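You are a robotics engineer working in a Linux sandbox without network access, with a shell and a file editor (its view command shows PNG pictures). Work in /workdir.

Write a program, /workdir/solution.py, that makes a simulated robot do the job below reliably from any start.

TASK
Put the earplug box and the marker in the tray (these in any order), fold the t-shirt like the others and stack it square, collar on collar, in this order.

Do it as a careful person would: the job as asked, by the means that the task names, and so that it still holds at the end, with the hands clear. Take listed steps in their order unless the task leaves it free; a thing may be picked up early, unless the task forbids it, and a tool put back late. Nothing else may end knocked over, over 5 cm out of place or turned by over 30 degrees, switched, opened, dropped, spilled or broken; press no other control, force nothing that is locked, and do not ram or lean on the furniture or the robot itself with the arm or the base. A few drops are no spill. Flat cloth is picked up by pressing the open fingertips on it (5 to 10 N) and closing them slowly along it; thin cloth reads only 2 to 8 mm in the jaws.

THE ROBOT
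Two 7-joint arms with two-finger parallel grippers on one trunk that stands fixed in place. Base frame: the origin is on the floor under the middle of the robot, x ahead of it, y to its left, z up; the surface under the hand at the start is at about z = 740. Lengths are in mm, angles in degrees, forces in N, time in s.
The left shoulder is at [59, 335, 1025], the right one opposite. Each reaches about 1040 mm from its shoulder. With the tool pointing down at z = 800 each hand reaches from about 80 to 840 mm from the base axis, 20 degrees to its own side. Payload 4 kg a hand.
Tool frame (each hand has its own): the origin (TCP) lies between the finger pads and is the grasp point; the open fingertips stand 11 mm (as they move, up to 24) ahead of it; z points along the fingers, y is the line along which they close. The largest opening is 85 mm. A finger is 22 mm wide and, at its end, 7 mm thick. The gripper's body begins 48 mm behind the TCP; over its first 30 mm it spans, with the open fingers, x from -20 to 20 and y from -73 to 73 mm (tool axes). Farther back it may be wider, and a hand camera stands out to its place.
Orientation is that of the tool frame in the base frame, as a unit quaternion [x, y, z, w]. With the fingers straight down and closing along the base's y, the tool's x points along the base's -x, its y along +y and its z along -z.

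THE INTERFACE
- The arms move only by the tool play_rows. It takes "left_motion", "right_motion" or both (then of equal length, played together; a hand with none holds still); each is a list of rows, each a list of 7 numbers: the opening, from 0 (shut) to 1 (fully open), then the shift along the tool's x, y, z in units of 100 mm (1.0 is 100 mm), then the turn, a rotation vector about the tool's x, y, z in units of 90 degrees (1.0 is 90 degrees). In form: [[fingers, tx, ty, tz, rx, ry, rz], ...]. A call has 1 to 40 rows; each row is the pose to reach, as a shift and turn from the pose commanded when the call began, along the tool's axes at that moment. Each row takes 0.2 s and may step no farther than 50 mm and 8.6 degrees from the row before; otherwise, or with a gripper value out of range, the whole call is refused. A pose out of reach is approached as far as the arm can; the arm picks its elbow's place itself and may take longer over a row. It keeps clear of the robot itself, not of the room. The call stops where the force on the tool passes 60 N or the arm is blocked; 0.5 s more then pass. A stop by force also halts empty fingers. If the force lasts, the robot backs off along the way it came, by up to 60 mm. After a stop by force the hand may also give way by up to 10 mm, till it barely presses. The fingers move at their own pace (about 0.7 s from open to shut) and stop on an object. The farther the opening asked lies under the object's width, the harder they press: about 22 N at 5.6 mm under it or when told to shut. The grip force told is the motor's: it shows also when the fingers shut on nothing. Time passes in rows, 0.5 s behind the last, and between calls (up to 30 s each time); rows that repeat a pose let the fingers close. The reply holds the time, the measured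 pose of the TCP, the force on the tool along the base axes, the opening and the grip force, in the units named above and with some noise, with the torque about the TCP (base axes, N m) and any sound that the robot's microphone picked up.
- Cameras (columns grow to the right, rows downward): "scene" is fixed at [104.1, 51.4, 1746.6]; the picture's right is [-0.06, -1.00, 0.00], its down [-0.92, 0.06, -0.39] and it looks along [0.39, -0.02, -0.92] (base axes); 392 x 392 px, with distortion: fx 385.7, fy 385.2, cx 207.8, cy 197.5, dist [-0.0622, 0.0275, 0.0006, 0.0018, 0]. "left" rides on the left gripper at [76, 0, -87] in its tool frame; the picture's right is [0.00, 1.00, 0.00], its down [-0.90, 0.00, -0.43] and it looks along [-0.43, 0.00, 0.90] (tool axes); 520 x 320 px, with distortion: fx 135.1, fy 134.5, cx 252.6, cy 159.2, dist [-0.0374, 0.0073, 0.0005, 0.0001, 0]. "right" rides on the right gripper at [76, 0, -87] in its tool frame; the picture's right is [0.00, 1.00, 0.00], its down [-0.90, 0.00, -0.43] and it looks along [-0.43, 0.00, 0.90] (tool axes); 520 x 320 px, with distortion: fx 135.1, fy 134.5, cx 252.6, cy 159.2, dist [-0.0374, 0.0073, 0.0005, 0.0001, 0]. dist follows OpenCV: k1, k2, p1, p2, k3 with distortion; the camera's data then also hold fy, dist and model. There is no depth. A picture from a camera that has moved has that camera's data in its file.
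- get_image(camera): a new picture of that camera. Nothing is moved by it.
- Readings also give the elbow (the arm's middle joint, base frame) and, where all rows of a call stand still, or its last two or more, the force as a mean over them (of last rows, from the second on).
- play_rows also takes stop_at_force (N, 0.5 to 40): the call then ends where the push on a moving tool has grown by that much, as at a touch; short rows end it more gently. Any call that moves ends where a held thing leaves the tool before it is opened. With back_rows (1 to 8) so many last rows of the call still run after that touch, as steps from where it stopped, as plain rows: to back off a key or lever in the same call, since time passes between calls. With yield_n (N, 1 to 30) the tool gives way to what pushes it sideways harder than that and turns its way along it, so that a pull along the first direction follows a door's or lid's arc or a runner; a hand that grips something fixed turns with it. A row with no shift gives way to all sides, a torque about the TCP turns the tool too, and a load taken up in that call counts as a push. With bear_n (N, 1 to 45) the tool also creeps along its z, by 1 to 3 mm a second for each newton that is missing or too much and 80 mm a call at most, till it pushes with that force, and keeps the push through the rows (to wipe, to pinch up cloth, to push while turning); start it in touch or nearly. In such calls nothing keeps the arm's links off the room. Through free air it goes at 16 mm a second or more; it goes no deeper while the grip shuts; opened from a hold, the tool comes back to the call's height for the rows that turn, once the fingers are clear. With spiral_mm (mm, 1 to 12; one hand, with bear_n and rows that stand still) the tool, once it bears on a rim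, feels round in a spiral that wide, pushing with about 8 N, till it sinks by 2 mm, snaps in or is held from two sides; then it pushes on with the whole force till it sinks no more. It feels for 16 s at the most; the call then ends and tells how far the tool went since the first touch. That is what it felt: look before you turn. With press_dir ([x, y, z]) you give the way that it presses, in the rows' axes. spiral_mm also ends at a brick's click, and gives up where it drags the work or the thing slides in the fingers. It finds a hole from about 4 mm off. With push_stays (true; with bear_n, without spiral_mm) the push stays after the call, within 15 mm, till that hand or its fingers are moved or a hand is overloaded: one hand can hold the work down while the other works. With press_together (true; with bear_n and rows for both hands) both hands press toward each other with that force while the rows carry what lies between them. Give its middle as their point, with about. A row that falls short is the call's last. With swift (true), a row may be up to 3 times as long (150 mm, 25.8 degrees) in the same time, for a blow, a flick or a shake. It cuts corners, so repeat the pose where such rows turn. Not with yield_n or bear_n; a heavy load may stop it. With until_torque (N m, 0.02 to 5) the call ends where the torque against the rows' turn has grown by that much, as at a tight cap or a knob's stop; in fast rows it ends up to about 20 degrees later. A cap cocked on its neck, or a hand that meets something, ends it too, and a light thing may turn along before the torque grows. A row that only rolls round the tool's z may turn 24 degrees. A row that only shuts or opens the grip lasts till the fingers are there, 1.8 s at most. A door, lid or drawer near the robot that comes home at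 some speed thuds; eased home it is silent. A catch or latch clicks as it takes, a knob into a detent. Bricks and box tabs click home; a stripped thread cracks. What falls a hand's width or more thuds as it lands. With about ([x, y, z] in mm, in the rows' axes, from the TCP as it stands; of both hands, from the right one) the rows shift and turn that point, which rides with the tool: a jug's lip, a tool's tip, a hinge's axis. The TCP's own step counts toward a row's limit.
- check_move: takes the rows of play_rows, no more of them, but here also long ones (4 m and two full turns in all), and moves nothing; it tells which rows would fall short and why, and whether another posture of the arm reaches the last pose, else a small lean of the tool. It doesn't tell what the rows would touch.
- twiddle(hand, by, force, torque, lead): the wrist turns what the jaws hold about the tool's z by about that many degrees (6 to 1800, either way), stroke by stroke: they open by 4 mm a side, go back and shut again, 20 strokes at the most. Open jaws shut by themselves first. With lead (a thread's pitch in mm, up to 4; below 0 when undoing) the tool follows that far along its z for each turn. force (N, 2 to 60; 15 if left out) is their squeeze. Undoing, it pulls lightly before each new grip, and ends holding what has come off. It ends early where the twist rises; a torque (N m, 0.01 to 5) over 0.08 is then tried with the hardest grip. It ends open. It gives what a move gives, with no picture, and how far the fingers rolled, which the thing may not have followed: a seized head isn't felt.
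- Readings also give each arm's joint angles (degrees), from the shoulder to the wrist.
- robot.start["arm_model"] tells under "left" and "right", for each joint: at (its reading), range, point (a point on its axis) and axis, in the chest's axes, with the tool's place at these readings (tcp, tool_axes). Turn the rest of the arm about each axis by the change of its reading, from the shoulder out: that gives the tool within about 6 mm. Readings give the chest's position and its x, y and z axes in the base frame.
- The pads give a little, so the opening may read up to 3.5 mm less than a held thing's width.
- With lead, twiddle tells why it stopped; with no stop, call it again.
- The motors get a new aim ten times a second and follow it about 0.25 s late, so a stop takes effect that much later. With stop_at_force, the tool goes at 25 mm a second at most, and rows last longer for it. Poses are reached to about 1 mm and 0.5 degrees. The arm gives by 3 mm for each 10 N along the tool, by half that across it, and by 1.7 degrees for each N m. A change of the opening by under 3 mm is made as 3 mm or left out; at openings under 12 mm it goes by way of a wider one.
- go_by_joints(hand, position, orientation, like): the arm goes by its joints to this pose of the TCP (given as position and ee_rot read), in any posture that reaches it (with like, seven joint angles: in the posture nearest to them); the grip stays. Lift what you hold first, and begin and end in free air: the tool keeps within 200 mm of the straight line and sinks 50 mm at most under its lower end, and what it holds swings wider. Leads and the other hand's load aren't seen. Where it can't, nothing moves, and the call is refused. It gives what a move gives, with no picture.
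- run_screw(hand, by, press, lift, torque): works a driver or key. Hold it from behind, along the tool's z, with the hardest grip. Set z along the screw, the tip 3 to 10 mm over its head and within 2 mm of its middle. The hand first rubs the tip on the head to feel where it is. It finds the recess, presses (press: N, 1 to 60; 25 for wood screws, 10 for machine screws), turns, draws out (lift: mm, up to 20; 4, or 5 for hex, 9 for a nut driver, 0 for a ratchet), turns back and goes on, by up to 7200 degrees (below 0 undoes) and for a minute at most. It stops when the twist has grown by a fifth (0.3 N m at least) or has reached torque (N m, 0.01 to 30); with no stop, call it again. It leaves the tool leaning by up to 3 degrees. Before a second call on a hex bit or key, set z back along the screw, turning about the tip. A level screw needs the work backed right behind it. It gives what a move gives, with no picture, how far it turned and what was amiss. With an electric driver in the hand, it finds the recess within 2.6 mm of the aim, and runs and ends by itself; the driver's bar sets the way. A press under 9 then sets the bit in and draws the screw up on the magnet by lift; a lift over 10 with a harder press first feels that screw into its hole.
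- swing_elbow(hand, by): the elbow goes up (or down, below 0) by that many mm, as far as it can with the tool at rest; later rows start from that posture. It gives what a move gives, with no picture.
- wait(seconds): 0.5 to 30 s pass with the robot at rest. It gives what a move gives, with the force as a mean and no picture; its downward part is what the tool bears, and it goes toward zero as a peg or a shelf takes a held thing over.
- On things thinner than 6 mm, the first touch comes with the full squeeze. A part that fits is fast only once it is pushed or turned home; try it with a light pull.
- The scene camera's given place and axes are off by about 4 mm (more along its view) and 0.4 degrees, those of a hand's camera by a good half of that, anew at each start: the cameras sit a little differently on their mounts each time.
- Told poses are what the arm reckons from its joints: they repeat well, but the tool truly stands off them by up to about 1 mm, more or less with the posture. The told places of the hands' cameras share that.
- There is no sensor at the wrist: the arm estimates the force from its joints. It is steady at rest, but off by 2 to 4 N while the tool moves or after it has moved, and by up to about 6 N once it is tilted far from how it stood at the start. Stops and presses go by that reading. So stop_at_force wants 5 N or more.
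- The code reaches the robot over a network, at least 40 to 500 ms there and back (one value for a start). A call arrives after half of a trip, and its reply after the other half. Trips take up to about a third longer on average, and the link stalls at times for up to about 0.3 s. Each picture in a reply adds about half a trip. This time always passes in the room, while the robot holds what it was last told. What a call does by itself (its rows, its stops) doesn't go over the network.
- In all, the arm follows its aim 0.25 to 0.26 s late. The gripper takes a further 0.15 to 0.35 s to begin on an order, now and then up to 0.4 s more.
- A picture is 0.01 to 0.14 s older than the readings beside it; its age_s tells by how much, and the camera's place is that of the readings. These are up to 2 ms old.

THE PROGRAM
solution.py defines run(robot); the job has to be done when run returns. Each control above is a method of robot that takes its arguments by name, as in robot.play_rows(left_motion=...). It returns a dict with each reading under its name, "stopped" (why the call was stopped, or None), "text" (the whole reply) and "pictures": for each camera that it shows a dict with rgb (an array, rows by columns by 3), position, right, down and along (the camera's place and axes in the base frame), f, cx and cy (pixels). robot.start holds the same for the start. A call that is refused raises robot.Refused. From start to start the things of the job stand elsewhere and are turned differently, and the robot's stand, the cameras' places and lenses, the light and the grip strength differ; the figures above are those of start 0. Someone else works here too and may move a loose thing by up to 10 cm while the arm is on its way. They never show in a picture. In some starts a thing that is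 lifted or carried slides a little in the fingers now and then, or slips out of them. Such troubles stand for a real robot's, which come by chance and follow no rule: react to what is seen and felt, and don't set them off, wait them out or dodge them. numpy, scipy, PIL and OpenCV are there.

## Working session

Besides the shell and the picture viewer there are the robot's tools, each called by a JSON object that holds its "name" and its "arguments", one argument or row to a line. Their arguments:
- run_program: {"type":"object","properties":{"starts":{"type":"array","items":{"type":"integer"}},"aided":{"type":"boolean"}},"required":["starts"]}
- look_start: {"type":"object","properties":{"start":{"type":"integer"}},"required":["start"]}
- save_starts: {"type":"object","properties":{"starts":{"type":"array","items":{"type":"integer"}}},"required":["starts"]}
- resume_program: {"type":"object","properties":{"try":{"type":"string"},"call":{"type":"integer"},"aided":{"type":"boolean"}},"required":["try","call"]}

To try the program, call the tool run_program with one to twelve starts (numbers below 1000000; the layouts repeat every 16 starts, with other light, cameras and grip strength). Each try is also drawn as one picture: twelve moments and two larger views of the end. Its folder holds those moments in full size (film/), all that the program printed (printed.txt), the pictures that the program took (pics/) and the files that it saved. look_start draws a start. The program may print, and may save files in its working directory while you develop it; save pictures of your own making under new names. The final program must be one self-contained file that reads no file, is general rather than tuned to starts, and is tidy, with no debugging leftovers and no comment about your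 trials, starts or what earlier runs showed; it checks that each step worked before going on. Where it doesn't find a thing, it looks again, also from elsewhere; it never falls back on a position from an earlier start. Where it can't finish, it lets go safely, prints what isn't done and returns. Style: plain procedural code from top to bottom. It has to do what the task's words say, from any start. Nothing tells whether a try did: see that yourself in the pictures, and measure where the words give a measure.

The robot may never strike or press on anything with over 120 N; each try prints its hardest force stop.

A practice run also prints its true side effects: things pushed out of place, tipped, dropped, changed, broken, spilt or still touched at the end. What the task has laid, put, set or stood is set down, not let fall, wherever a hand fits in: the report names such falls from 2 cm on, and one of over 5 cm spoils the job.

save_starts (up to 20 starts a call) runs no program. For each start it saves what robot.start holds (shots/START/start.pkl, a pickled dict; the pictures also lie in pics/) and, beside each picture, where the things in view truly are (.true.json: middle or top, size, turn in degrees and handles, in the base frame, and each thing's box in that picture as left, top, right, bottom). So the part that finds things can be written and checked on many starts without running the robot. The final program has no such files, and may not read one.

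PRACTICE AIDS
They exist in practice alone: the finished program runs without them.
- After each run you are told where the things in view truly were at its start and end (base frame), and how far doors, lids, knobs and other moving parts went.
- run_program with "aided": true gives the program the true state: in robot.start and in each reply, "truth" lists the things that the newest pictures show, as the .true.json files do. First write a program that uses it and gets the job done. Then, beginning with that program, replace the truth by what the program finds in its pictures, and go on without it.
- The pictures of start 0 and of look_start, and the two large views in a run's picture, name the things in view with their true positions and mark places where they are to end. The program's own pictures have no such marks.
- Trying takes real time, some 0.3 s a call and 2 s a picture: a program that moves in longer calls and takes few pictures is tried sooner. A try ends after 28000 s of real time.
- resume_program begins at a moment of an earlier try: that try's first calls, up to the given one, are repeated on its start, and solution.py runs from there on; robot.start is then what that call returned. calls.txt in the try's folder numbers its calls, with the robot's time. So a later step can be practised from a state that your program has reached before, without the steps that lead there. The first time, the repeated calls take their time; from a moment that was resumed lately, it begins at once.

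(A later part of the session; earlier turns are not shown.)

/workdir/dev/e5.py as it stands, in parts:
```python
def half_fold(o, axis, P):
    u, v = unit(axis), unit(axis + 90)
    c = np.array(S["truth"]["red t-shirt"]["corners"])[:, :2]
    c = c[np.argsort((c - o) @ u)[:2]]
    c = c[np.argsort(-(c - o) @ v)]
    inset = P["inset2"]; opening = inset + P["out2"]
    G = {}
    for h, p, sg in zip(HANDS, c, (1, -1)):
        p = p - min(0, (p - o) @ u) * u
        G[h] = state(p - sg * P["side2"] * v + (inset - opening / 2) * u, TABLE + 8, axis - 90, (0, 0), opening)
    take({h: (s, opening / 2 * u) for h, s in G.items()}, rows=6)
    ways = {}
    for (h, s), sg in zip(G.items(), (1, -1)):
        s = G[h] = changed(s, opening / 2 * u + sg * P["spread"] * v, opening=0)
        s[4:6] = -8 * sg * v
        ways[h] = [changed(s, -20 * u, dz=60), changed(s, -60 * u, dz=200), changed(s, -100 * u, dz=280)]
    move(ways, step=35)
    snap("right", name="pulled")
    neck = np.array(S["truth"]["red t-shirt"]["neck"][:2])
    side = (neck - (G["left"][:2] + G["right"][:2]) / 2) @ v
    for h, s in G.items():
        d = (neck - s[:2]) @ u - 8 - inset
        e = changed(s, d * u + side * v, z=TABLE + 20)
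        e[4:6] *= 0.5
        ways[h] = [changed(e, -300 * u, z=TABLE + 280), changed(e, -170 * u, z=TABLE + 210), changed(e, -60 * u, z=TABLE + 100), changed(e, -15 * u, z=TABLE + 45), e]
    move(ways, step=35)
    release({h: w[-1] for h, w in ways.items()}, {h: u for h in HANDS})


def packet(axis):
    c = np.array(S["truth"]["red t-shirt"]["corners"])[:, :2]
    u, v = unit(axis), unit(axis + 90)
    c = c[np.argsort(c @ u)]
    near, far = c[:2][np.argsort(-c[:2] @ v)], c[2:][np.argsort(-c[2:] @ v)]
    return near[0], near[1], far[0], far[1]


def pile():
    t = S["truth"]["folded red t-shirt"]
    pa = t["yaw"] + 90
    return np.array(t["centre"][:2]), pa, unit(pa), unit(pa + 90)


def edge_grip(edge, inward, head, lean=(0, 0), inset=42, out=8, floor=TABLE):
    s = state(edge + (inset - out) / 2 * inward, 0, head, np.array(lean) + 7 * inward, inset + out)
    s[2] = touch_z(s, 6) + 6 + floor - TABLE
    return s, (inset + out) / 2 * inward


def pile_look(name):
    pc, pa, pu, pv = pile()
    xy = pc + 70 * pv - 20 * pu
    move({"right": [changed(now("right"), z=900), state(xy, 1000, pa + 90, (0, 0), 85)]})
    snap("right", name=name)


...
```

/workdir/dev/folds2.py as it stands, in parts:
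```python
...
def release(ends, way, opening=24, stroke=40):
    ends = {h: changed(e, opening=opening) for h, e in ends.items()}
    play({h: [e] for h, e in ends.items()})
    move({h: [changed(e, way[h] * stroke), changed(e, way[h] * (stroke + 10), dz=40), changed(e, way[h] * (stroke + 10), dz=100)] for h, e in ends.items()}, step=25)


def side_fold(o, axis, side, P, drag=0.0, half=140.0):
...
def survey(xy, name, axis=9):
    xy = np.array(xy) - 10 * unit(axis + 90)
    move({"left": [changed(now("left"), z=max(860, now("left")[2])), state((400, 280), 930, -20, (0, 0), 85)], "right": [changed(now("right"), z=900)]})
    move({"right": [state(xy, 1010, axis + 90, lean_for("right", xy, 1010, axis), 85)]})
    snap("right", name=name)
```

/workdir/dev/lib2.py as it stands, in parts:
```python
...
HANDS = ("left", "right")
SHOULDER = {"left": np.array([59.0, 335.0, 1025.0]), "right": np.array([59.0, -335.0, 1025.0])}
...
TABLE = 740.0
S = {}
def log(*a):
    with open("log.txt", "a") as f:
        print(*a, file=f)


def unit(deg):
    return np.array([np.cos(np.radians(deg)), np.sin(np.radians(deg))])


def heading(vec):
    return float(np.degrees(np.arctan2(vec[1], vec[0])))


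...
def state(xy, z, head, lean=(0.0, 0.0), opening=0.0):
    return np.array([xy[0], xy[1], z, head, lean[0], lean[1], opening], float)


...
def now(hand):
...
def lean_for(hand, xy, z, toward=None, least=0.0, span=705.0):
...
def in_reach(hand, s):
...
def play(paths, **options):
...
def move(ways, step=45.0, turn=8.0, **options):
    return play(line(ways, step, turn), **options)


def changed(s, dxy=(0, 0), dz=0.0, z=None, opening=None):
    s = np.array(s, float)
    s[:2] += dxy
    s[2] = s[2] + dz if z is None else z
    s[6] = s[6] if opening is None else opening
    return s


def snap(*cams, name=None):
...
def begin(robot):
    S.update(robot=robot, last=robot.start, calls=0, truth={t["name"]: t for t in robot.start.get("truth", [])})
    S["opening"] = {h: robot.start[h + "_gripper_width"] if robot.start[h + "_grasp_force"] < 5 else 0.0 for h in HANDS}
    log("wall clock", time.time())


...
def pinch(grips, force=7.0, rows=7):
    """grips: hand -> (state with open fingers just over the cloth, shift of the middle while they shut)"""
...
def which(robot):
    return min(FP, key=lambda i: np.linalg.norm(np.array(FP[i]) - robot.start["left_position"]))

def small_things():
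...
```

View /tmp/s.png

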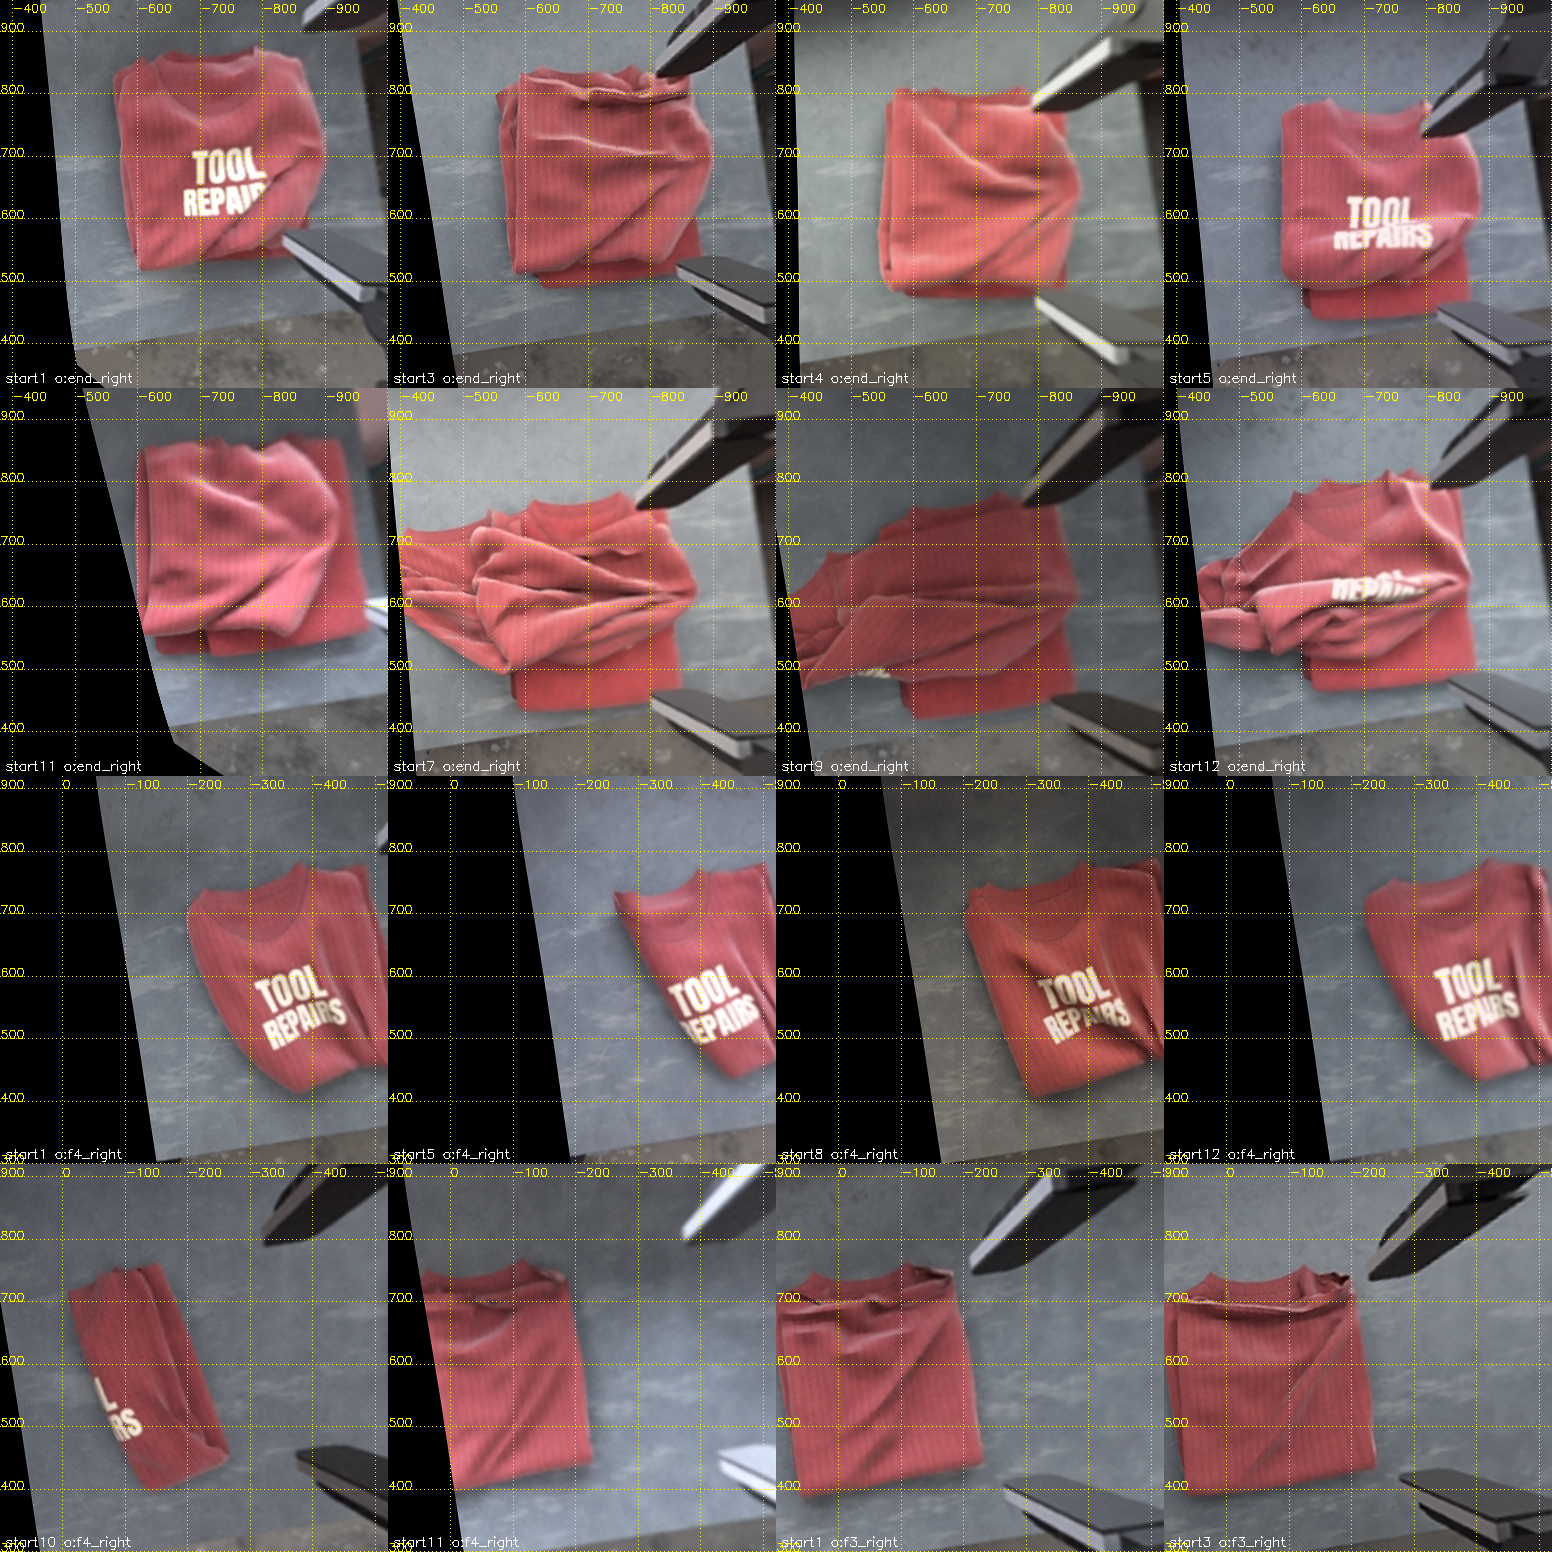

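```bash
cd /workdir; tail -9 runs/007_start10/log.txt | cut -c1-420; python3 - <<'E'
e=open('dev/e5.py').read()
keep=e[:e.index('def pile_look')]
keep=keep.replace('d = (neck - s[:2]) @ u - 8 - inset','d = (neck - s[:2]) @ u - P["short"] - inset')
open('dev/half2.py','w').write(keep)
E
cat > dev/e6.py <<'E'

def pile_look(name, pc, pa):
    xy = pc + 20 * unit(pa + 90) - 20 * unit(pa)
    move({"right": [changed(now("right"), z=900), state(xy, 1000, pa + 90, (0, 0), 85)]})
    snap("right", name=name)
    log(name, {k: (t["centre"], t["yaw"]) for k, t in S["truth"].items() if k in ("lower", "folded red t-shirt")})


def slide(c0, h0, c1, h1, side):
    """side -1: the right hand pushes on the pile's right side; +1: on its left side"""
    d = c1 - c0
    mid = (h0 + h1) / 2
    off = np.clip(-143 * (d @ unit(mid)) / abs(d @ unit(mid + 90)), -50, 50)
    way = []
    for f in np.linspace(0, 1, int(np.linalg.norm(d) / 15) + 2):
        c, h = c0 + d * f, h0 + (h1 - h0) * f
        xy = c + side * 150 * unit(h + 90) + off * unit(h)
        lean = lean_for("right", xy, 745, h - 90, least=0 if side < 0 else 12, span=715)
        t = np.radians(np.linalg.norm(lean))
        xy = xy + (side * 11 / np.cos(t) - 7 * side - (35 * np.tan(t) if side < 0 else 0)) * unit(h + 90)
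        way.append(state(xy, 747 + 11 * np.sin(t) - 12 * np.cos(t), h + side * 90, lean, 85))
    back = side * 30 * unit(h0 + 90)
    move({"right": [changed(now("right"), z=900), changed(way[0], back, z=880), changed(way[0], back)]})
    play({"right": [changed(way[0], back / 2)] + way})
    back = side * 25 * unit(h1 + 90)
    move({"right": [changed(way[-1], back), changed(way[-1], back, z=880)]})


def turn_over(corners, pc, pa, P, dry=0):
    nl, nr, fl, fr = corners
    ax = heading(fr - nr)
    u, v = unit(ax), unit(ax + 90)
    pu, pv = unit(pa), unit(pa + 90)
    W = (nl + fl - nr - fr) @ v / 2
    near, far = P["hands"]
    bite = P["bite"]
    spots = {near: nr + P["nu"] * u, far: fr - P["fu"] * u}
    G = {h: edge_grip(p, v, ax, (0, 0), bite, floor=TABLE + dry) for h, p in spots.items()}
    G = {h: (in_reach(h, s), sh) for h, (s, sh) in G.items()}
    move({"left": [changed(G["left"][0], 120 * v, z=830)], "right": [changed(G["right"][0], z=880)]})
    move({h: [changed(s, dz=45), s] for h, (s, _) in G.items()})
    if not dry:
        pinch(G, rows=7, force=8)
        snap("left", "right", name="pinchp")
    L = W - bite
    top = 779
    stages = {}
    for h, (s, sh) in G.items():
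        s = changed(s, sh + (3 if h == far else -3) * u, opening=0); s[4:6] -= 7 * v
        along = (s[:2] - nr) @ u - 182

        def at(across, z, tilt):
            xy = pc + along * pu + across * pv
            toward = heading(xy - SHOULDER[h][:2]) if h == far else pa - 80
            return state(xy, z, pa, tilt[h == "right"] * unit(toward))
        a = changed(s, 15 * v, dz=60)
        b = changed(s, 60 * v, z=TABLE + L * 0.8)
        c = changed(s, 40 * v, z=top + L + 15)
        T = P["tilts"]
        for p, f in ((a, 0.25), (b, 0.75), (c, 1.0)):
            p[4:6] = f * T[0][h == "right"] * unit(pa - 80 if h == "left" else heading(p[:2] - SHOULDER[h][:2]))
        x0 = -143 - P["over"]
        x1 = 143 - bite
        stages[h] = [[a, b, c], [at(x0, top + L + 15, T[1]), at(x0, top + L - P["dip"], T[1])],
                     [at(x0 + 50, top + L - P["dip"] - 15, T[1]), at((x0 + x1) / 2, top + L / 2 + P["bow"], T[2]), at(x1 - P["pull"], top + 35, T[3]), at(x1, top + 20, T[3])]]
    for k, name in enumerate(("hang", "beside", "heldp")):
        move({h: w[k] for h, w in stages.items()}, step=P["step"])
        if dry:
            log(name, S["last"]["left_elbow"], S["last"]["right_elbow"], S["last"]["left_joint angles"], S["last"]["right_joint angles"])
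        else:
            snap(near, far, name=name)
    release({h: w[-1][-1] for h, w in stages.items()}, {h: pv for h in HANDS}, 28, 50)
    move({"left": [changed(now("left"), 250 * pv), state((400, 280), 930, -20, (0, 0), 85)]})


NEAR_LEFT = dict(hands=("left", "right"), drag=200, cu=230, tilts=((70, 15), (78, 25), (55, 15), (30, 5)))
FAR_LEFT = dict(hands=("right", "left"), drag=255, cu=195, tilts=((35, 10), (70, 10), (45, 5), (20, 0)))
BASE = dict(inset=33, out=4, cuff=45, hem_u=20, back=0, fwd=8, out2=2, inset2=36, side2=24, spread=4, hem_in=18, cuff_in=0, short=35, bite=42, nu=30, fu=55, over=35, dip=25, bow=15, pull=35, step=30, **NEAR_LEFT)
VARIANTS = {1: {}, 3: FAR_LEFT, 4: dict(over=10, dip=0, bow=25), 5: {**FAR_LEFT, "over": 10, "dip": 0, "bow": 25}, 7: dict(over=55, pull=55, spread=0), 8: {**FAR_LEFT, "bite": 35, "inset2": 30},
            9: dict(bite=35, inset2=30, side2=40), 10: dict(bite=50, nu=50, fu=70), 12: {**FAR_LEFT, "nu": 50, "fu": 70, "side2": 40, "spread": 0}}
DRY = 1


def run(robot):
    try:
        main(robot)
    except Exception:
        import traceback
        log(traceback.format_exc())
        print("crash")


def main(robot):
    begin(robot)
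    P = {**BASE, **VARIANTS[which(robot)]}
    log(P)
    c = np.array(S["truth"]["red t-shirt"]["own_corners"])[:, :2]
    o = (c[0] + c[1]) / 2
    axis = heading(c[1] - c[0]) - 90
    u, v = unit(axis), unit(axis + 90)
    if DRY:
        move({"left": [state((400, 280), 930, -20, (0, 0), 85)], "right": [state((550, -70), 1010, 99, (0, 0), 85)]})
        r = P["drag"] - 13 - 141
        turn_over([o + a * u + b * v for a in (55, 400) for b in (r + 283, r)], o + P["cu"] * u + (r - 30 - 143) * v, axis, P, dry=15)
        return
    small_things()
    move({"right": [state((520, -480), 1030, 130, (0, 0), 85), state((560, -560), 1030, 90, (10, -10), 85)]})
    snap("right", name="pile")
    pc0, pa0, _, _ = pile()
    move({"right": [state((400, -200), 900, 9, (0, 0), 85)], "left": [state((600, 200), 900, 20, (0, 0), 85)]})
    side_fold(o, axis, 1, P, drag=P["drag"])
    survey(o + 350 * u + (P["drag"] - 70) * v, "f1")
    c = np.array(S["truth"]["red t-shirt"]["own_corners"])[:, :2]
    axis2 = heading(c[3] - c[0]) + np.degrees(np.arctan2(362 - 249, 549))
    o2 = c[0] + 249 * unit(axis2 + 90)
    log("frame", axis, axis2, o, o2, (o2 - o) @ unit(axis), (o2 - o) @ unit(axis + 90))
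    move({"right": [state((620, -620), 920, -20, (15, -10), 85)], "left": [state((380, -50), 880, 0, (0, 0), 85)]})
    side_fold(o2, axis2, -1, P)
    survey(o2 + 350 * unit(axis2), "f2")
    half_fold(o2, axis2, P)
    survey(o2 + 250 * unit(axis2), "f3")
    corners = packet(axis2)
    r = min((p - o) @ v for p in corners)
    pc1 = o + P["cu"] * u + (r - 30 - 143) * v
    move({"right": [state(pc0, 950, 0, (0, 0), 85)]})
    slide(pc0, pa0, pc1, axis, -1)
    move({"right": [state(pc1 - 100 * v, 950, 0, (0, 0), 85)]})
    pile_look("near", pc1, axis)
    log("wanted", pc1, axis)
    pc, pa, _, _ = pile()
    turn_over(corners, pc, pa, P)
    pile_look("laid", pc, pa)
    slide(pc, pa, pc0, pa0, 1)
    pile_look("end", pc0, pa0)
    log("wanted", pc0, pa0, "wall clock", time.time())
E
cat dev/lib2.py dev/folds2.py dev/half2.py dev/e6.py > solution.py; python3 dev/fake.py 1 3 2>&1 | tail
```

```text
#54   f4 [[407, -132], [463, -257], [748, -154], [714, -8]] top 801.0 open 0.16 neck [717.0, -18.0, 742.0]
#55 t=144.9 real 7 n=20  | r [633, -887, 746, 4, 28, 2] e[-2, 0, -2] F[2, -1, 0] w0.0
#56 t=148.4 real 6 n=7  | r [630, -818, 749, 4, 28, 2] e[0, 0, 1] F[3, -3, -1] w0.0
#57   pushed [[407, -132], [463, -257], [748, -154], [714, -8]] top 801.0 open 0.16 neck [717.0, -18.0, 742.0]
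{'name': 'folded red t-shirt', 'centre': [622.0, -664.0, 769.0], 'size': [286.0, 372.0, 20.0], 'yaw': -87.0, 'tilt': 0, 'foot_top_z': [759.0, 779.0]} {'name': 'folded red t-shirt', 'centre': [629.0, -666.0, 750.0], 'size': [286.0, 372.0, 20.0], 'yaw': -90.0, 'tilt': 0, 'foot_top_z': [739.0, 760.0]}
#58 t=149.7 real 2 n=1  | r [631, -837, 747, 4, 28, 2] e[0, 1, -1] F[2, -2, 0] w0.0
#59 t=153.8 real 5 n=17  | r [598, -595, 1000, 93, 0, 0] e[0, 0, 0] F[2, 0, -3] w85.1
#60   end [[407, -132], [463, -257], [748, -154], [714, -8]] top 801.0 open 0.16 neck [717.0, -18.0, 742.0]
wall clock 1798255628.2558832
1 26.300000000000004 
3 25.700000000000003 
```

{"name": "run_program", "arguments": {
  "starts": [1,3],
  "aided": true
}}

```text
start 1: the program ran to its end; ended at 30 s after 9 calls; force stops 0; side effects: none; picture: runs/008_start1/film.png
truly, at the start (base frame, mm): earplug box middle [321.0, 70.0, 751.0], turned -39.0 degrees; tray inside top [381.0, 245.0, 744.0], turned -95.0 degrees; marker middle [447.0, 79.0, 749.0], turned 16.0 degrees; red t-shirt middle [694.0, -223.0, 742.0], its own corners (two of the hem, then the upper outer ends) [[370.0, -526.0, 742.0], [292.0, -35.0, 742.0], [817.0, 163.0, 741.0], [930.0, -552.0, 741.0]], the middle of its top edge [1003.0, -174.0, 742.0], 100% lying open; tray middle [381.0, 245.0, 755.0], turned -95.0 degrees
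truly, at the end (base frame, mm): earplug box middle [321.0, 70.0, 751.0], turned -39.0 degrees; tray inside top [381.0, 245.0, 744.0], turned -95.0 degrees; marker middle [447.0, 79.0, 749.0], turned 16.0 degrees; red t-shirt middle [694.0, -223.0, 742.0], its own corners (two of the hem, then the upper outer ends) [[370.0, -526.0, 742.0], [292.0, -35.0, 742.0], [817.0, 163.0, 741.0], [930.0, -552.0, 741.0]], the middle of its top edge [1003.0, -174.0, 742.0], 100% lying open; tray middle [381.0, 245.0, 755.0], turned -95.0 degrees

start 3: the program ran to its end; ended at 28 s after 9 calls; force stops 0; side effects: none; picture: runs/008_start3/film.png
truly, at the start (base frame, mm): earplug box middle [377.0, 118.0, 751.0], turned -53.0 degrees; tray inside top [415.0, 249.0, 744.0], turned -74.0 degrees; marker middle [510.0, 136.0, 749.0], turned -3.0 degrees; red t-shirt middle [694.0, -223.0, 742.0], its own corners (two of the hem, then the upper outer ends) [[370.0, -526.0, 742.0], [292.0, -35.0, 742.0], [817.0, 163.0, 741.0], [930.0, -552.0, 741.0]], the middle of its top edge [1003.0, -174.0, 742.0], 100% lying open; tray middle [415.0, 249.0, 755.0], turned -74.0 degrees
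truly, at the end (base frame, mm): earplug box middle [377.0, 118.0, 751.0], turned -53.0 degrees; tray inside top [415.0, 249.0, 744.0], turned -74.0 degrees; marker middle [510.0, 136.0, 749.0], turned -3.0 degrees; red t-shirt middle [694.0, -223.0, 742.0], its own corners (two of the hem, then the upper outer ends) [[370.0, -526.0, 742.0], [292.0, -35.0, 742.0], [817.0, 163.0, 741.0], [930.0, -552.0, 741.0]], the middle of its top edge [1003.0, -174.0, 742.0], 100% lying open; tray middle [415.0, 249.0, 755.0], turned -74.0 degrees
```

```bash
cd /workdir; for s in 1 3; do tail -n +3 runs/008_start$s/log.txt | cut -c1-330; done
```

```text
#1 t=5.0 real 5 n=20  | l [400, 280, 930, -20, 0, 0] e[0, 0, 0] F[0, 1, 1] w85.2 | r [550, -70, 1009, 99, 0, 0] e[0, 0, -1] F[2, 0, 1] w85.2
#2 t=8.3 real 4 n=12  | l [388, -86, 831, 9, -1, 7] e[2, 0, 1] F[1, 1, -1] w49.9 | r [663, -163, 880, 9, -1, 7] e[1, 1, 0] F[1, 1, -1] w49.6
#3 t=10.0 real 2 n=4  | l [405, -206, 772, 9, -1, 7] e[0, -2, 3] F[1, -1, 0] w49.9 | r [663, -165, 771, 9, -1, 7] e[1, -1, 2] F[1, 2, 1] w49.6
#4 t=13.6 real 4 n=13  | l [392, -141, 1033, 9, 23, -66] e[0, 0, -2] F[-1, 1, 0] w0.0 | r [654, -98, 1033, 9, 14, 5] e[-1, 1, -2] F[2, 0, 1] w0.0
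hang [254.2, 341.0, 1397.9] [286.0, -254.9, 1371.7] [-1.1, 28.1, -50.6, 130.8, 25.8, -33.5, -72.6] [19.8, 34.5, -3.3, 58.7, 2.4, 71.9, -13.4]
#5 t=18.1 real 6 n=17  | l [453, -570, 996, 9, 25, -74] e[0, 0, 1] F[-2, 0, 3] w0.0 | r [716, -528, 995, 9, 24, -7] e[1, 0, 0] F[1, 0, 0] w0.0
beside [293.1, 20.9, 1190.0] [286.9, -407.9, 1370.0] [53.9, 67.3, -27.9, 52.4, -0.3, -14.1, -53.6] [-17.8, 34.9, -1.2, 68.7, 0.4, 51.6, 26.0]
#6 t=21.6 real 6 n=13  | l [408, -293, 800, 9, 10, -28] e[-1, 1, 1] F[-1, -1, 0] w0.0 | r [673, -252, 798, 9, 5, 0] e[1, 0, -1] F[2, 1, 0] w0.0
heldp [251.0, 73.0, 1298.0] [379.0, -293.8, 1296.0] [54.5, 49.6, -5.5, 82.7, -9.1, 18.9, -57.8] [7.4, 49.8, 0.1, 72.3, 0.5, 52.7, 1.1]
#7 t=23.2 real 2 n=1  | l [410, -294, 799, 9, 10, -28] e[1, 0, 0] F[-1, -1, 0] w27.9 | r [672, -253, 800, 9, 5, 1] e[0, 0, 1] F[2, 1, 0] w27.9
#8 t=25.7 real 3 n=8  | l [399, -235, 899, 9, 10, -28] e[-1, 0, 0] F[0, 0, 1] w27.9 | r [662, -193, 899, 9, 5, 1] e[0, 0, 0] F[1, 0, 0] w27.9
#9 t=29.3 real 3 n=13  | l [401, 280, 930, -20, 0, 0] e[1, 0, 0] F[2, -2, -1] w85.2
#1 t=4.6 real 5 n=20  | l [399, 280, 930, -20, 0, 0] e[-1, 0, 0] F[-2, 1, -1] w85.2 | r [550, -71, 1010, 99, 0, 0] e[0, -1, 0] F[-1, -1, 1] w85.2
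#2 t=8.3 real 4 n=12  | l [634, 8, 830, 9, 6, 2] e[-1, 0, 0] F[-1, 0, 0] w49.9 | r [397, -151, 880, 9, -1, 7] e[1, 0, 0] F[2, 1, 0] w49.9
#3 t=10.0 real 2 n=4  | r [396, -150, 768, 9, -1, 7] e[0, 1, 0] F[2, 0, 0] w49.9 | l [653, -109, 768, 9, 6, 2] e[-1, 1, 0] F[-1, 2, 0] w49.9
#4 t=13.6 real 4 n=11  | r [383, -87, 1035, 9, 8, 6] e[0, 0, 0] F[0, 0, -1] w0.0 | l [646, -45, 1034, 9, 11, -33] e[0, 0, -1] F[0, 0, 1] w0.0
hang [308.0, 276.0, 1361.1] [101.0, -312.1, 1443.2] [13.5, 37.2, -13.1, 64.0, -21.6, 57.0, -22.8] [31.5, 6.1, -5.7, 98.8, 0.5, 65.2, -28.1]
#5 t=17.6 real 6 n=17  | r [409, -521, 995, 9, 3, -9] e[0, 0, 0] F[-1, 1, 2] w0.0 | l [674, -480, 995, 9, 42, -56] e[1, -1, 0] F[0, 2, -1] w0.0
beside [294.0, 12.1, 1169.1] [127.0, -340.9, 1440.0] [54.4, 69.8, 7.4, 31.5, -21.0, 9.1, -47.4] [-4.1, 9.0, 21.8, 103.5, 4.2, 61.2, 32.4]
#6 t=20.8 real 4 n=13  | r [365, -247, 798, 9, 0, 0] e[-1, -1, -1] F[2, 0, 0] w0.0 | l [628, -203, 799, 9, 14, -14] e[-1, 1, 0] F[-1, 1, -1] w0.0
heldp [314.0, 59.0, 1221.9] [221.9, -275.0, 1408.9] [47.7, 61.8, 13.1, 49.6, -15.5, 49.8, -44.3] [20.6, 23.9, 6.6, 128.6, -5.0, 27.9, -1.0]
#7 t=22.1 real 2 n=1  | r [366, -245, 800, 9, 0, 0] e[1, 1, 1] F[1, 0, 0] w27.9 | l [629, -205, 798, 9, 15, -14] e[0, -1, -1] F[0, 1, 0] w27.9
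#8 t=24.4 real 3 n=8  | r [356, -187, 899, 9, 0, 0] e[0, -1, 0] F[2, -1, -3] w27.9 | l [619, -145, 900, 9, 15, -13] e[0, 0, 1] F[1, 1, -1] w27.9
#9 t=28.3 real 4 n=12  | l [403, 280, 932, -20, 0, 0] e[3, 0, 2] F[0, 0, 0] w85.2
```

```bash
cd /workdir; sed -i 's/^DRY = 1/DRY = 0/' dev/e6.py; cat dev/lib2.py dev/folds2.py dev/half2.py dev/e6.py > solution.py; python3 dev/fake.py 1 3 2>&1 | tail
```

```text
3 177.70000000000005 ^^^^^^^^^^^^^^^^^
  File "/workdir/solution.py", line 131, in move
    return play(line(ways, step, turn), **options)
                ~~~~^^^^^^^^^^^^^^^^^^
  File "/workdir/solution.py", line 123, in line
    n = max(n, int(np.ceil(np.linalg.norm(d[:3]) / step)), int(np.ceil(angle / turn)))
               ~~~^^^^^^^^^^^^^^^^^^^^^^^^^^^^^^^^^^^^^^^
ValueError: cannot convert float NaN to integer
```

{"name": "run_program", "arguments": {
  "starts": [1,3,4,5,7,8,9,10,12],
  "aided": true
}}

```text
start 1: the program ran to its end; ended at 203 s after 75 calls; force stops 0; side effects: none; picture: runs/009_start1/film.png
truly, at the start (base frame, mm): earplug box middle [321.0, 70.0, 751.0], turned -39.0 degrees; tray inside top [381.0, 245.0, 744.0], turned -95.0 degrees; marker middle [447.0, 79.0, 749.0], turned 16.0 degrees; red t-shirt middle [694.0, -223.0, 742.0], its own corners (two of the hem, then the upper outer ends) [[370.0, -526.0, 742.0], [292.0, -35.0, 742.0], [817.0, 163.0, 741.0], [930.0, -552.0, 741.0]], the middle of its top edge [1003.0, -174.0, 742.0], 100% lying open; tray middle [381.0, 245.0, 755.0], turned -95.0 degrees
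truly, at the end (base frame, mm): earplug box middle [382.0, 271.0, 755.0], turned -4.0 degrees; tray inside top [381.0, 245.0, 744.0], turned -95.0 degrees; marker middle [379.0, 223.0, 753.0], turned -5.0 degrees; red t-shirt middle [672.0, -745.0, 794.0], its own corners (two of the hem, then the upper outer ends) [[838.0, -657.0, 781.0], [815.0, -775.0, 793.0], [726.0, -834.0, 800.0], [716.0, -815.0, 813.0]], the middle of its top edge [848.0, -745.0, 781.0], 27% lying open; tray middle [381.0, 245.0, 755.0], turned -95.0 degrees; folded red t-shirt middle [700.0, -731.0, 769.0], turned -90.0 degrees; folded red t-shirt middle [707.0, -733.0, 750.0], turned -87.0 degrees

start 3: the program ran to its end; ended at 178 s after 75 calls; force stops 0; side effects: none; picture: runs/009_start3/film.png
truly, at the start (base frame, mm): earplug box middle [377.0, 118.0, 751.0], turned -53.0 degrees; tray inside top [415.0, 249.0, 744.0], turned -74.0 degrees; marker middle [510.0, 136.0, 749.0], turned -3.0 degrees; red t-shirt middle [694.0, -223.0, 742.0], its own corners (two of the hem, then the upper outer ends) [[370.0, -526.0, 742.0], [292.0, -35.0, 742.0], [817.0, 163.0, 741.0], [930.0, -552.0, 741.0]], the middle of its top edge [1003.0, -174.0, 742.0], 100% lying open; tray middle [415.0, 249.0, 755.0], turned -74.0 degrees
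truly, at the end (base frame, mm): earplug box middle [407.0, 273.0, 755.0], turned 16.0 degrees; tray inside top [415.0, 249.0, 744.0], turned -74.0 degrees; marker middle [421.0, 227.0, 753.0], turned 16.0 degrees; red t-shirt middle [645.0, -717.0, 796.0], its own corners (two of the hem, then the upper outer ends) [[779.0, -595.0, 789.0], [803.0, -746.0, 789.0], [715.0, -767.0, 822.0], [698.0, -792.0, 808.0]], the middle of its top edge [820.0, -662.0, 781.0], 24% lying open; tray middle [415.0, 249.0, 755.0], turned -74.0 degrees; folded red t-shirt middle [674.0, -731.0, 769.0], turned -81.0 degrees; folded red t-shirt middle [680.0, -731.0, 750.0], turned -83.0 degrees

start 4: the program ran to its end; ended at 176 s after 75 calls; force stops 0; side effects: none; picture: runs/009_start4/film.png
truly, at the start (base frame, mm): earplug box middle [444.0, 25.0, 751.0], turned -87.0 degrees; tray inside top [465.0, 273.0, 744.0], turned -63.0 degrees; marker middle [548.0, 89.0, 749.0], turned -6.0 degrees; red t-shirt middle [694.0, -223.0, 742.0], its own corners (two of the hem, then the upper outer ends) [[370.0, -526.0, 742.0], [292.0, -34.0, 742.0], [816.0, 163.0, 741.0], [931.0, -551.0, 741.0]], the middle of its top edge [1003.0, -173.0, 742.0], 100% lying open; tray middle [465.0, 273.0, 755.0], turned -63.0 degrees
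truly, at the end (base frame, mm): earplug box middle [453.0, 296.0, 755.0], turned 28.0 degrees; tray inside top [465.0, 273.0, 744.0], turned -63.0 degrees; marker middle [476.0, 254.0, 753.0], turned 27.0 degrees; red t-shirt middle [613.0, -715.0, 797.0], its own corners (two of the hem, then the upper outer ends) [[763.0, -638.0, 781.0], [742.0, -679.0, 781.0], [650.0, -780.0, 818.0], [672.0, -790.0, 808.0]], the middle of its top edge [790.0, -720.0, 781.0], 25% lying open; tray middle [465.0, 273.0, 755.0], turned -63.0 degrees; folded red t-shirt middle [650.0, -708.0, 769.0], turned -89.0 degrees; folded red t-shirt middle [659.0, -713.0, 750.0], turned -92.0 degrees

start 5: the program ran to its end; ended at 192 s after 75 calls; force stops 0; side effects: none; picture: runs/009_start5/film.png
truly, at the start (base frame, mm): earplug box middle [333.0, 60.0, 751.0], turned -85.0 degrees; tray inside top [381.0, 263.0, 744.0], turned -70.0 degrees; marker middle [452.0, 113.0, 749.0], turned -32.0 degrees; red t-shirt middle [694.0, -223.0, 742.0], its own corners (two of the hem, then the upper outer ends) [[370.0, -526.0, 742.0], [292.0, -34.0, 742.0], [816.0, 163.0, 741.0], [931.0, -551.0, 741.0]], the middle of its top edge [1003.0, -173.0, 742.0], 100% lying open; tray middle [381.0, 263.0, 755.0], turned -70.0 degrees
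truly, at the end (base frame, mm): earplug box middle [373.0, 288.0, 755.0], turned 21.0 degrees; tray inside top [381.0, 263.0, 744.0], turned -70.0 degrees; marker middle [390.0, 242.0, 753.0], turned -160.0 degrees; red t-shirt middle [589.0, -740.0, 797.0], its own corners (two of the hem, then the upper outer ends) [[739.0, -648.0, 781.0], [728.0, -799.0, 803.0], [632.0, -805.0, 821.0], [663.0, -812.0, 814.0]], the middle of its top edge [769.0, -744.0, 781.0], 25% lying open; tray middle [381.0, 263.0, 755.0], turned -70.0 degrees; folded red t-shirt middle [613.0, -730.0, 769.0], turned -85.0 degrees; folded red t-shirt middle [621.0, -733.0, 750.0], turned -89.0 degrees

start 7: the program ran to its end; ended at 186 s after 75 calls; force stops 0; side effects: none; picture: runs/009_start7/film.png
truly, at the start (base frame, mm): earplug box middle [453.0, 65.0, 751.0], turned -32.0 degrees; tray inside top [383.0, 264.0, 744.0], turned -44.0 degrees; marker middle [583.0, 92.0, 749.0], turned 21.0 degrees; red t-shirt middle [694.0, -223.0, 742.0], its own corners (two of the hem, then the upper outer ends) [[370.0, -526.0, 742.0], [292.0, -35.0, 742.0], [817.0, 163.0, 741.0], [930.0, -552.0, 741.0]], the middle of its top edge [1003.0, -174.0, 742.0], 100% lying open; tray middle [383.0, 264.0, 755.0], turned -44.0 degrees
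truly, at the end (base frame, mm): earplug box middle [363.0, 282.0, 755.0], turned 46.0 degrees; tray inside top [383.0, 264.0, 744.0], turned -44.0 degrees; marker middle [399.0, 249.0, 753.0], turned 46.0 degrees; red t-shirt middle [583.0, -739.0, 797.0], its own corners (two of the hem, then the upper outer ends) [[744.0, -626.0, 786.0], [716.0, -765.0, 794.0], [648.0, -778.0, 820.0], [633.0, -788.0, 821.0]], the middle of its top edge [753.0, -741.0, 782.0], 25% lying open; tray middle [383.0, 264.0, 755.0], turned -44.0 degrees; folded red t-shirt middle [617.0, -712.0, 769.0], turned -81.0 degrees; folded red t-shirt middle [623.0, -713.0, 750.0], turned -84.0 degrees

start 8: the program ran to its end; ended at 196 s after 75 calls; force stops 0; side effects: none; picture: runs/009_start8/film.png
truly, at the start (base frame, mm): earplug box middle [340.0, 40.0, 751.0], turned -85.0 degrees; tray inside top [385.0, 252.0, 744.0], turned -96.0 degrees; marker middle [449.0, 105.0, 749.0], turned -28.0 degrees; red t-shirt middle [694.0, -223.0, 742.0], its own corners (two of the hem, then the upper outer ends) [[370.0, -526.0, 742.0], [292.0, -35.0, 742.0], [817.0, 163.0, 741.0], [930.0, -552.0, 741.0]], the middle of its top edge [1003.0, -174.0, 742.0], 100% lying open; tray middle [385.0, 252.0, 755.0], turned -96.0 degrees
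truly, at the end (base frame, mm): earplug box middle [388.0, 279.0, 755.0], turned -5.0 degrees; tray inside top [385.0, 252.0, 744.0], turned -96.0 degrees; marker middle [383.0, 231.0, 753.0], turned -6.0 degrees; red t-shirt middle [585.0, -747.0, 795.0], its own corners (two of the hem, then the upper outer ends) [[731.0, -640.0, 781.0], [723.0, -772.0, 800.0], [655.0, -829.0, 803.0], [652.0, -800.0, 812.0]], the middle of its top edge [755.0, -723.0, 781.0], 25% lying open; tray middle [385.0, 252.0, 755.0], turned -96.0 degrees; folded red t-shirt middle [612.0, -722.0, 769.0], turned -76.0 degrees; folded red t-shirt middle [619.0, -723.0, 750.0], turned -79.0 degrees

start 9: the program ran to its end; ended at 204 s after 75 calls; force stops 0; side effects: none; picture: runs/009_start9/film.png
truly, at the start (base frame, mm): earplug box middle [378.0, 101.0, 751.0], turned -36.0 degrees; tray inside top [384.0, 252.0, 744.0], turned -62.0 degrees; marker middle [540.0, 83.0, 749.0], turned 28.0 degrees; red t-shirt middle [694.0, -223.0, 742.0], its own corners (two of the hem, then the upper outer ends) [[370.0, -526.0, 742.0], [292.0, -35.0, 742.0], [817.0, 163.0, 741.0], [930.0, -552.0, 741.0]], the middle of its top edge [1003.0, -174.0, 742.0], 100% lying open; tray middle [384.0, 252.0, 755.0], turned -62.0 degrees
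truly, at the end (base frame, mm): earplug box middle [373.0, 275.0, 755.0], turned 28.0 degrees; tray inside top [384.0, 252.0, 744.0], turned -62.0 degrees; marker middle [395.0, 232.0, 753.0], turned 28.0 degrees; red t-shirt middle [572.0, -711.0, 794.0], its own corners (two of the hem, then the upper outer ends) [[721.0, -638.0, 785.0], [709.0, -676.0, 781.0], [617.0, -757.0, 801.0], [629.0, -766.0, 809.0]], the middle of its top edge [755.0, -704.0, 781.0], 26% lying open; tray middle [384.0, 252.0, 755.0], turned -62.0 degrees; folded red t-shirt middle [607.0, -701.0, 769.0], turned -81.0 degrees; folded red t-shirt middle [614.0, -702.0, 750.0], turned -84.0 degrees

start 10: the program ran to its end; ended at 191 s after 75 calls; force stops 0; side effects: none; picture: runs/009_start10/film.png
truly, at the start (base frame, mm): earplug box middle [388.0, 90.0, 751.0], turned -55.0 degrees; tray inside top [401.0, 279.0, 744.0], turned -112.0 degrees; marker middle [602.0, 123.0, 749.0], turned -6.0 degrees; red t-shirt middle [694.0, -223.0, 742.0], its own corners (two of the hem, then the upper outer ends) [[370.0, -526.0, 742.0], [292.0, -34.0, 742.0], [816.0, 163.0, 741.0], [931.0, -551.0, 741.0]], the middle of its top edge [1003.0, -173.0, 742.0], 100% lying open; tray middle [401.0, 279.0, 755.0], turned -112.0 degrees
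truly, at the end (base frame, mm): earplug box middle [410.0, 303.0, 755.0], turned -21.0 degrees; tray inside top [401.0, 279.0, 744.0], turned -112.0 degrees; marker middle [393.0, 259.0, 753.0], turned -22.0 degrees; red t-shirt middle [602.0, -685.0, 795.0], its own corners (two of the hem, then the upper outer ends) [[737.0, -579.0, 781.0], [750.0, -700.0, 795.0], [695.0, -765.0, 804.0], [655.0, -736.0, 814.0]], the middle of its top edge [772.0, -659.0, 781.0], 26% lying open; tray middle [401.0, 279.0, 755.0], turned -112.0 degrees; folded red t-shirt middle [618.0, -702.0, 769.0], turned -89.0 degrees; folded red t-shirt middle [625.0, -704.0, 750.0], turned -92.0 degrees

start 12: the program ran to its end; ended at 178 s after 75 calls; force stops 0; side effects: none; picture: runs/009_start12/film.png
truly, at the start (base frame, mm): earplug box middle [346.0, 16.0, 751.0], turned -36.0 degrees; tray inside top [421.0, 264.0, 744.0], turned -73.0 degrees; marker middle [546.0, 116.0, 749.0], turned 9.0 degrees; red t-shirt middle [694.0, -223.0, 742.0], its own corners (two of the hem, then the upper outer ends) [[370.0, -526.0, 742.0], [292.0, -34.0, 742.0], [816.0, 163.0, 741.0], [931.0, -551.0, 741.0]], the middle of its top edge [1003.0, -173.0, 742.0], 100% lying open; tray middle [421.0, 264.0, 755.0], turned -73.0 degrees
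truly, at the end (base frame, mm): earplug box middle [414.0, 289.0, 755.0], turned 17.0 degrees; tray inside top [421.0, 264.0, 744.0], turned -73.0 degrees; marker middle [425.0, 243.0, 753.0], turned 17.0 degrees; red t-shirt middle [617.0, -743.0, 796.0], its own corners (two of the hem, then the upper outer ends) [[766.0, -674.0, 782.0], [753.0, -833.0, 807.0], [634.0, -830.0, 808.0], [684.0, -795.0, 819.0]], the middle of its top edge [796.0, -761.0, 781.0], 26% lying open; tray middle [421.0, 264.0, 755.0], turned -73.0 degrees; folded red t-shirt middle [643.0, -718.0, 769.0], turned -86.0 degrees; folded red t-shirt middle [653.0, -721.0, 750.0], turned -89.0 degrees
```

```bash
cd /workdir; grep '!!' runs/009_*/log.txt | cut -c1-200 | head; grep -hE '^(near|laid|end|wanted)' runs/009_*/log.txt | cut -c1-130 | head -20; python3 dev/show.py 009_start1 5 box=280,800,-620,-100,1.5 z=785 $(for s in 1 3 4 5 7 8 9 10 12; do echo run=009_start$s o:laid_right; done) box=400,920,-1000,-480,1.5 run=009_start1 o:end_right
```

```text
runs/009_start1/log.txt:     !! right hand out of reach, approached as far as the arm can: row 26 (row 26: joint 4 at its end (1 is at the shoulder); short by 11.0 mm and 0.0 degrees) [-22.9, 14.8, -3
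runs/009_start1/log.txt:     !! right hand out of reach, approached as far as the arm can: row 2 (row 2: joint 4 at its end (1 is at the shoulder); short by 10.0 mm and 0.0 degrees) [-22.9, 14.8, -37.
near {'folded red t-shirt': ([604.0, -353.0, 769.0], -84.0), 'lower': ([615.0, -384.0, 750.0], -82.0)}
wanted [ 579.35997435 -377.91867336] 9.026549219034607
laid {'folded red t-shirt': ([605.0, -353.0, 769.0], -83.0), 'lower': ([615.0, -384.0, 750.0], -82.0)}
end {'folded red t-shirt': ([700.0, -731.0, 769.0], -90.0), 'lower': ([707.0, -733.0, 750.0], -87.0)}
wanted [ 709. -737.] 2.0 wall clock 1798258686.037398
near {'folded red t-shirt': ([570.0, -384.0, 769.0], -77.0), 'lower': ([577.0, -385.0, 750.0], -80.0)}
wanted [ 580.14994586 -382.67339968] 9.008503742025155
laid {'folded red t-shirt': ([570.0, -384.0, 769.0], -77.0), 'lower': ([577.0, -385.0, 750.0], -80.0)}
end {'folded red t-shirt': ([618.0, -702.0, 769.0], -89.0), 'lower': ([625.0, -704.0, 750.0], -92.0)}
wanted [ 622. -703.] 4.0 wall clock 1798258680.6776903
near {'folded red t-shirt': ([527.0, -311.0, 769.0], -78.0), 'lower': ([538.0, -315.0, 750.0], -81.0)}
wanted [ 533.72833747 -313.3865815 ] 9.008503742025155
laid {'folded red t-shirt': ([527.0, -311.0, 769.0], -78.0), 'lower': ([538.0, -315.0, 750.0], -81.0)}
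end {'folded red t-shirt': ([643.0, -718.0, 769.0], -86.0), 'lower': ([653.0, -721.0, 750.0], -89.0)}
wanted [ 646. -724.] 4.0 wall clock 1798258419.3433163
near {'folded red t-shirt': ([524.0, -288.0, 769.0], -79.0), 'lower': ([534.0, -297.0, 750.0], -81.0)}
wanted [ 531.00011103 -296.5827657 ] 9.026549219034607
laid {'folded red t-shirt': ([524.0, -287.0, 769.0], -79.0), 'lower': ([534.0, -297.0, 750.0], -81.0)}
end {'folded red t-shirt': ([674.0, -731.0, 769.0], -81.0), 'lower': ([680.0, -731.0, 750.0], -83.0)}
wanted [ 673. -733.] 8.0 wall clock 1798258529.4622262
```

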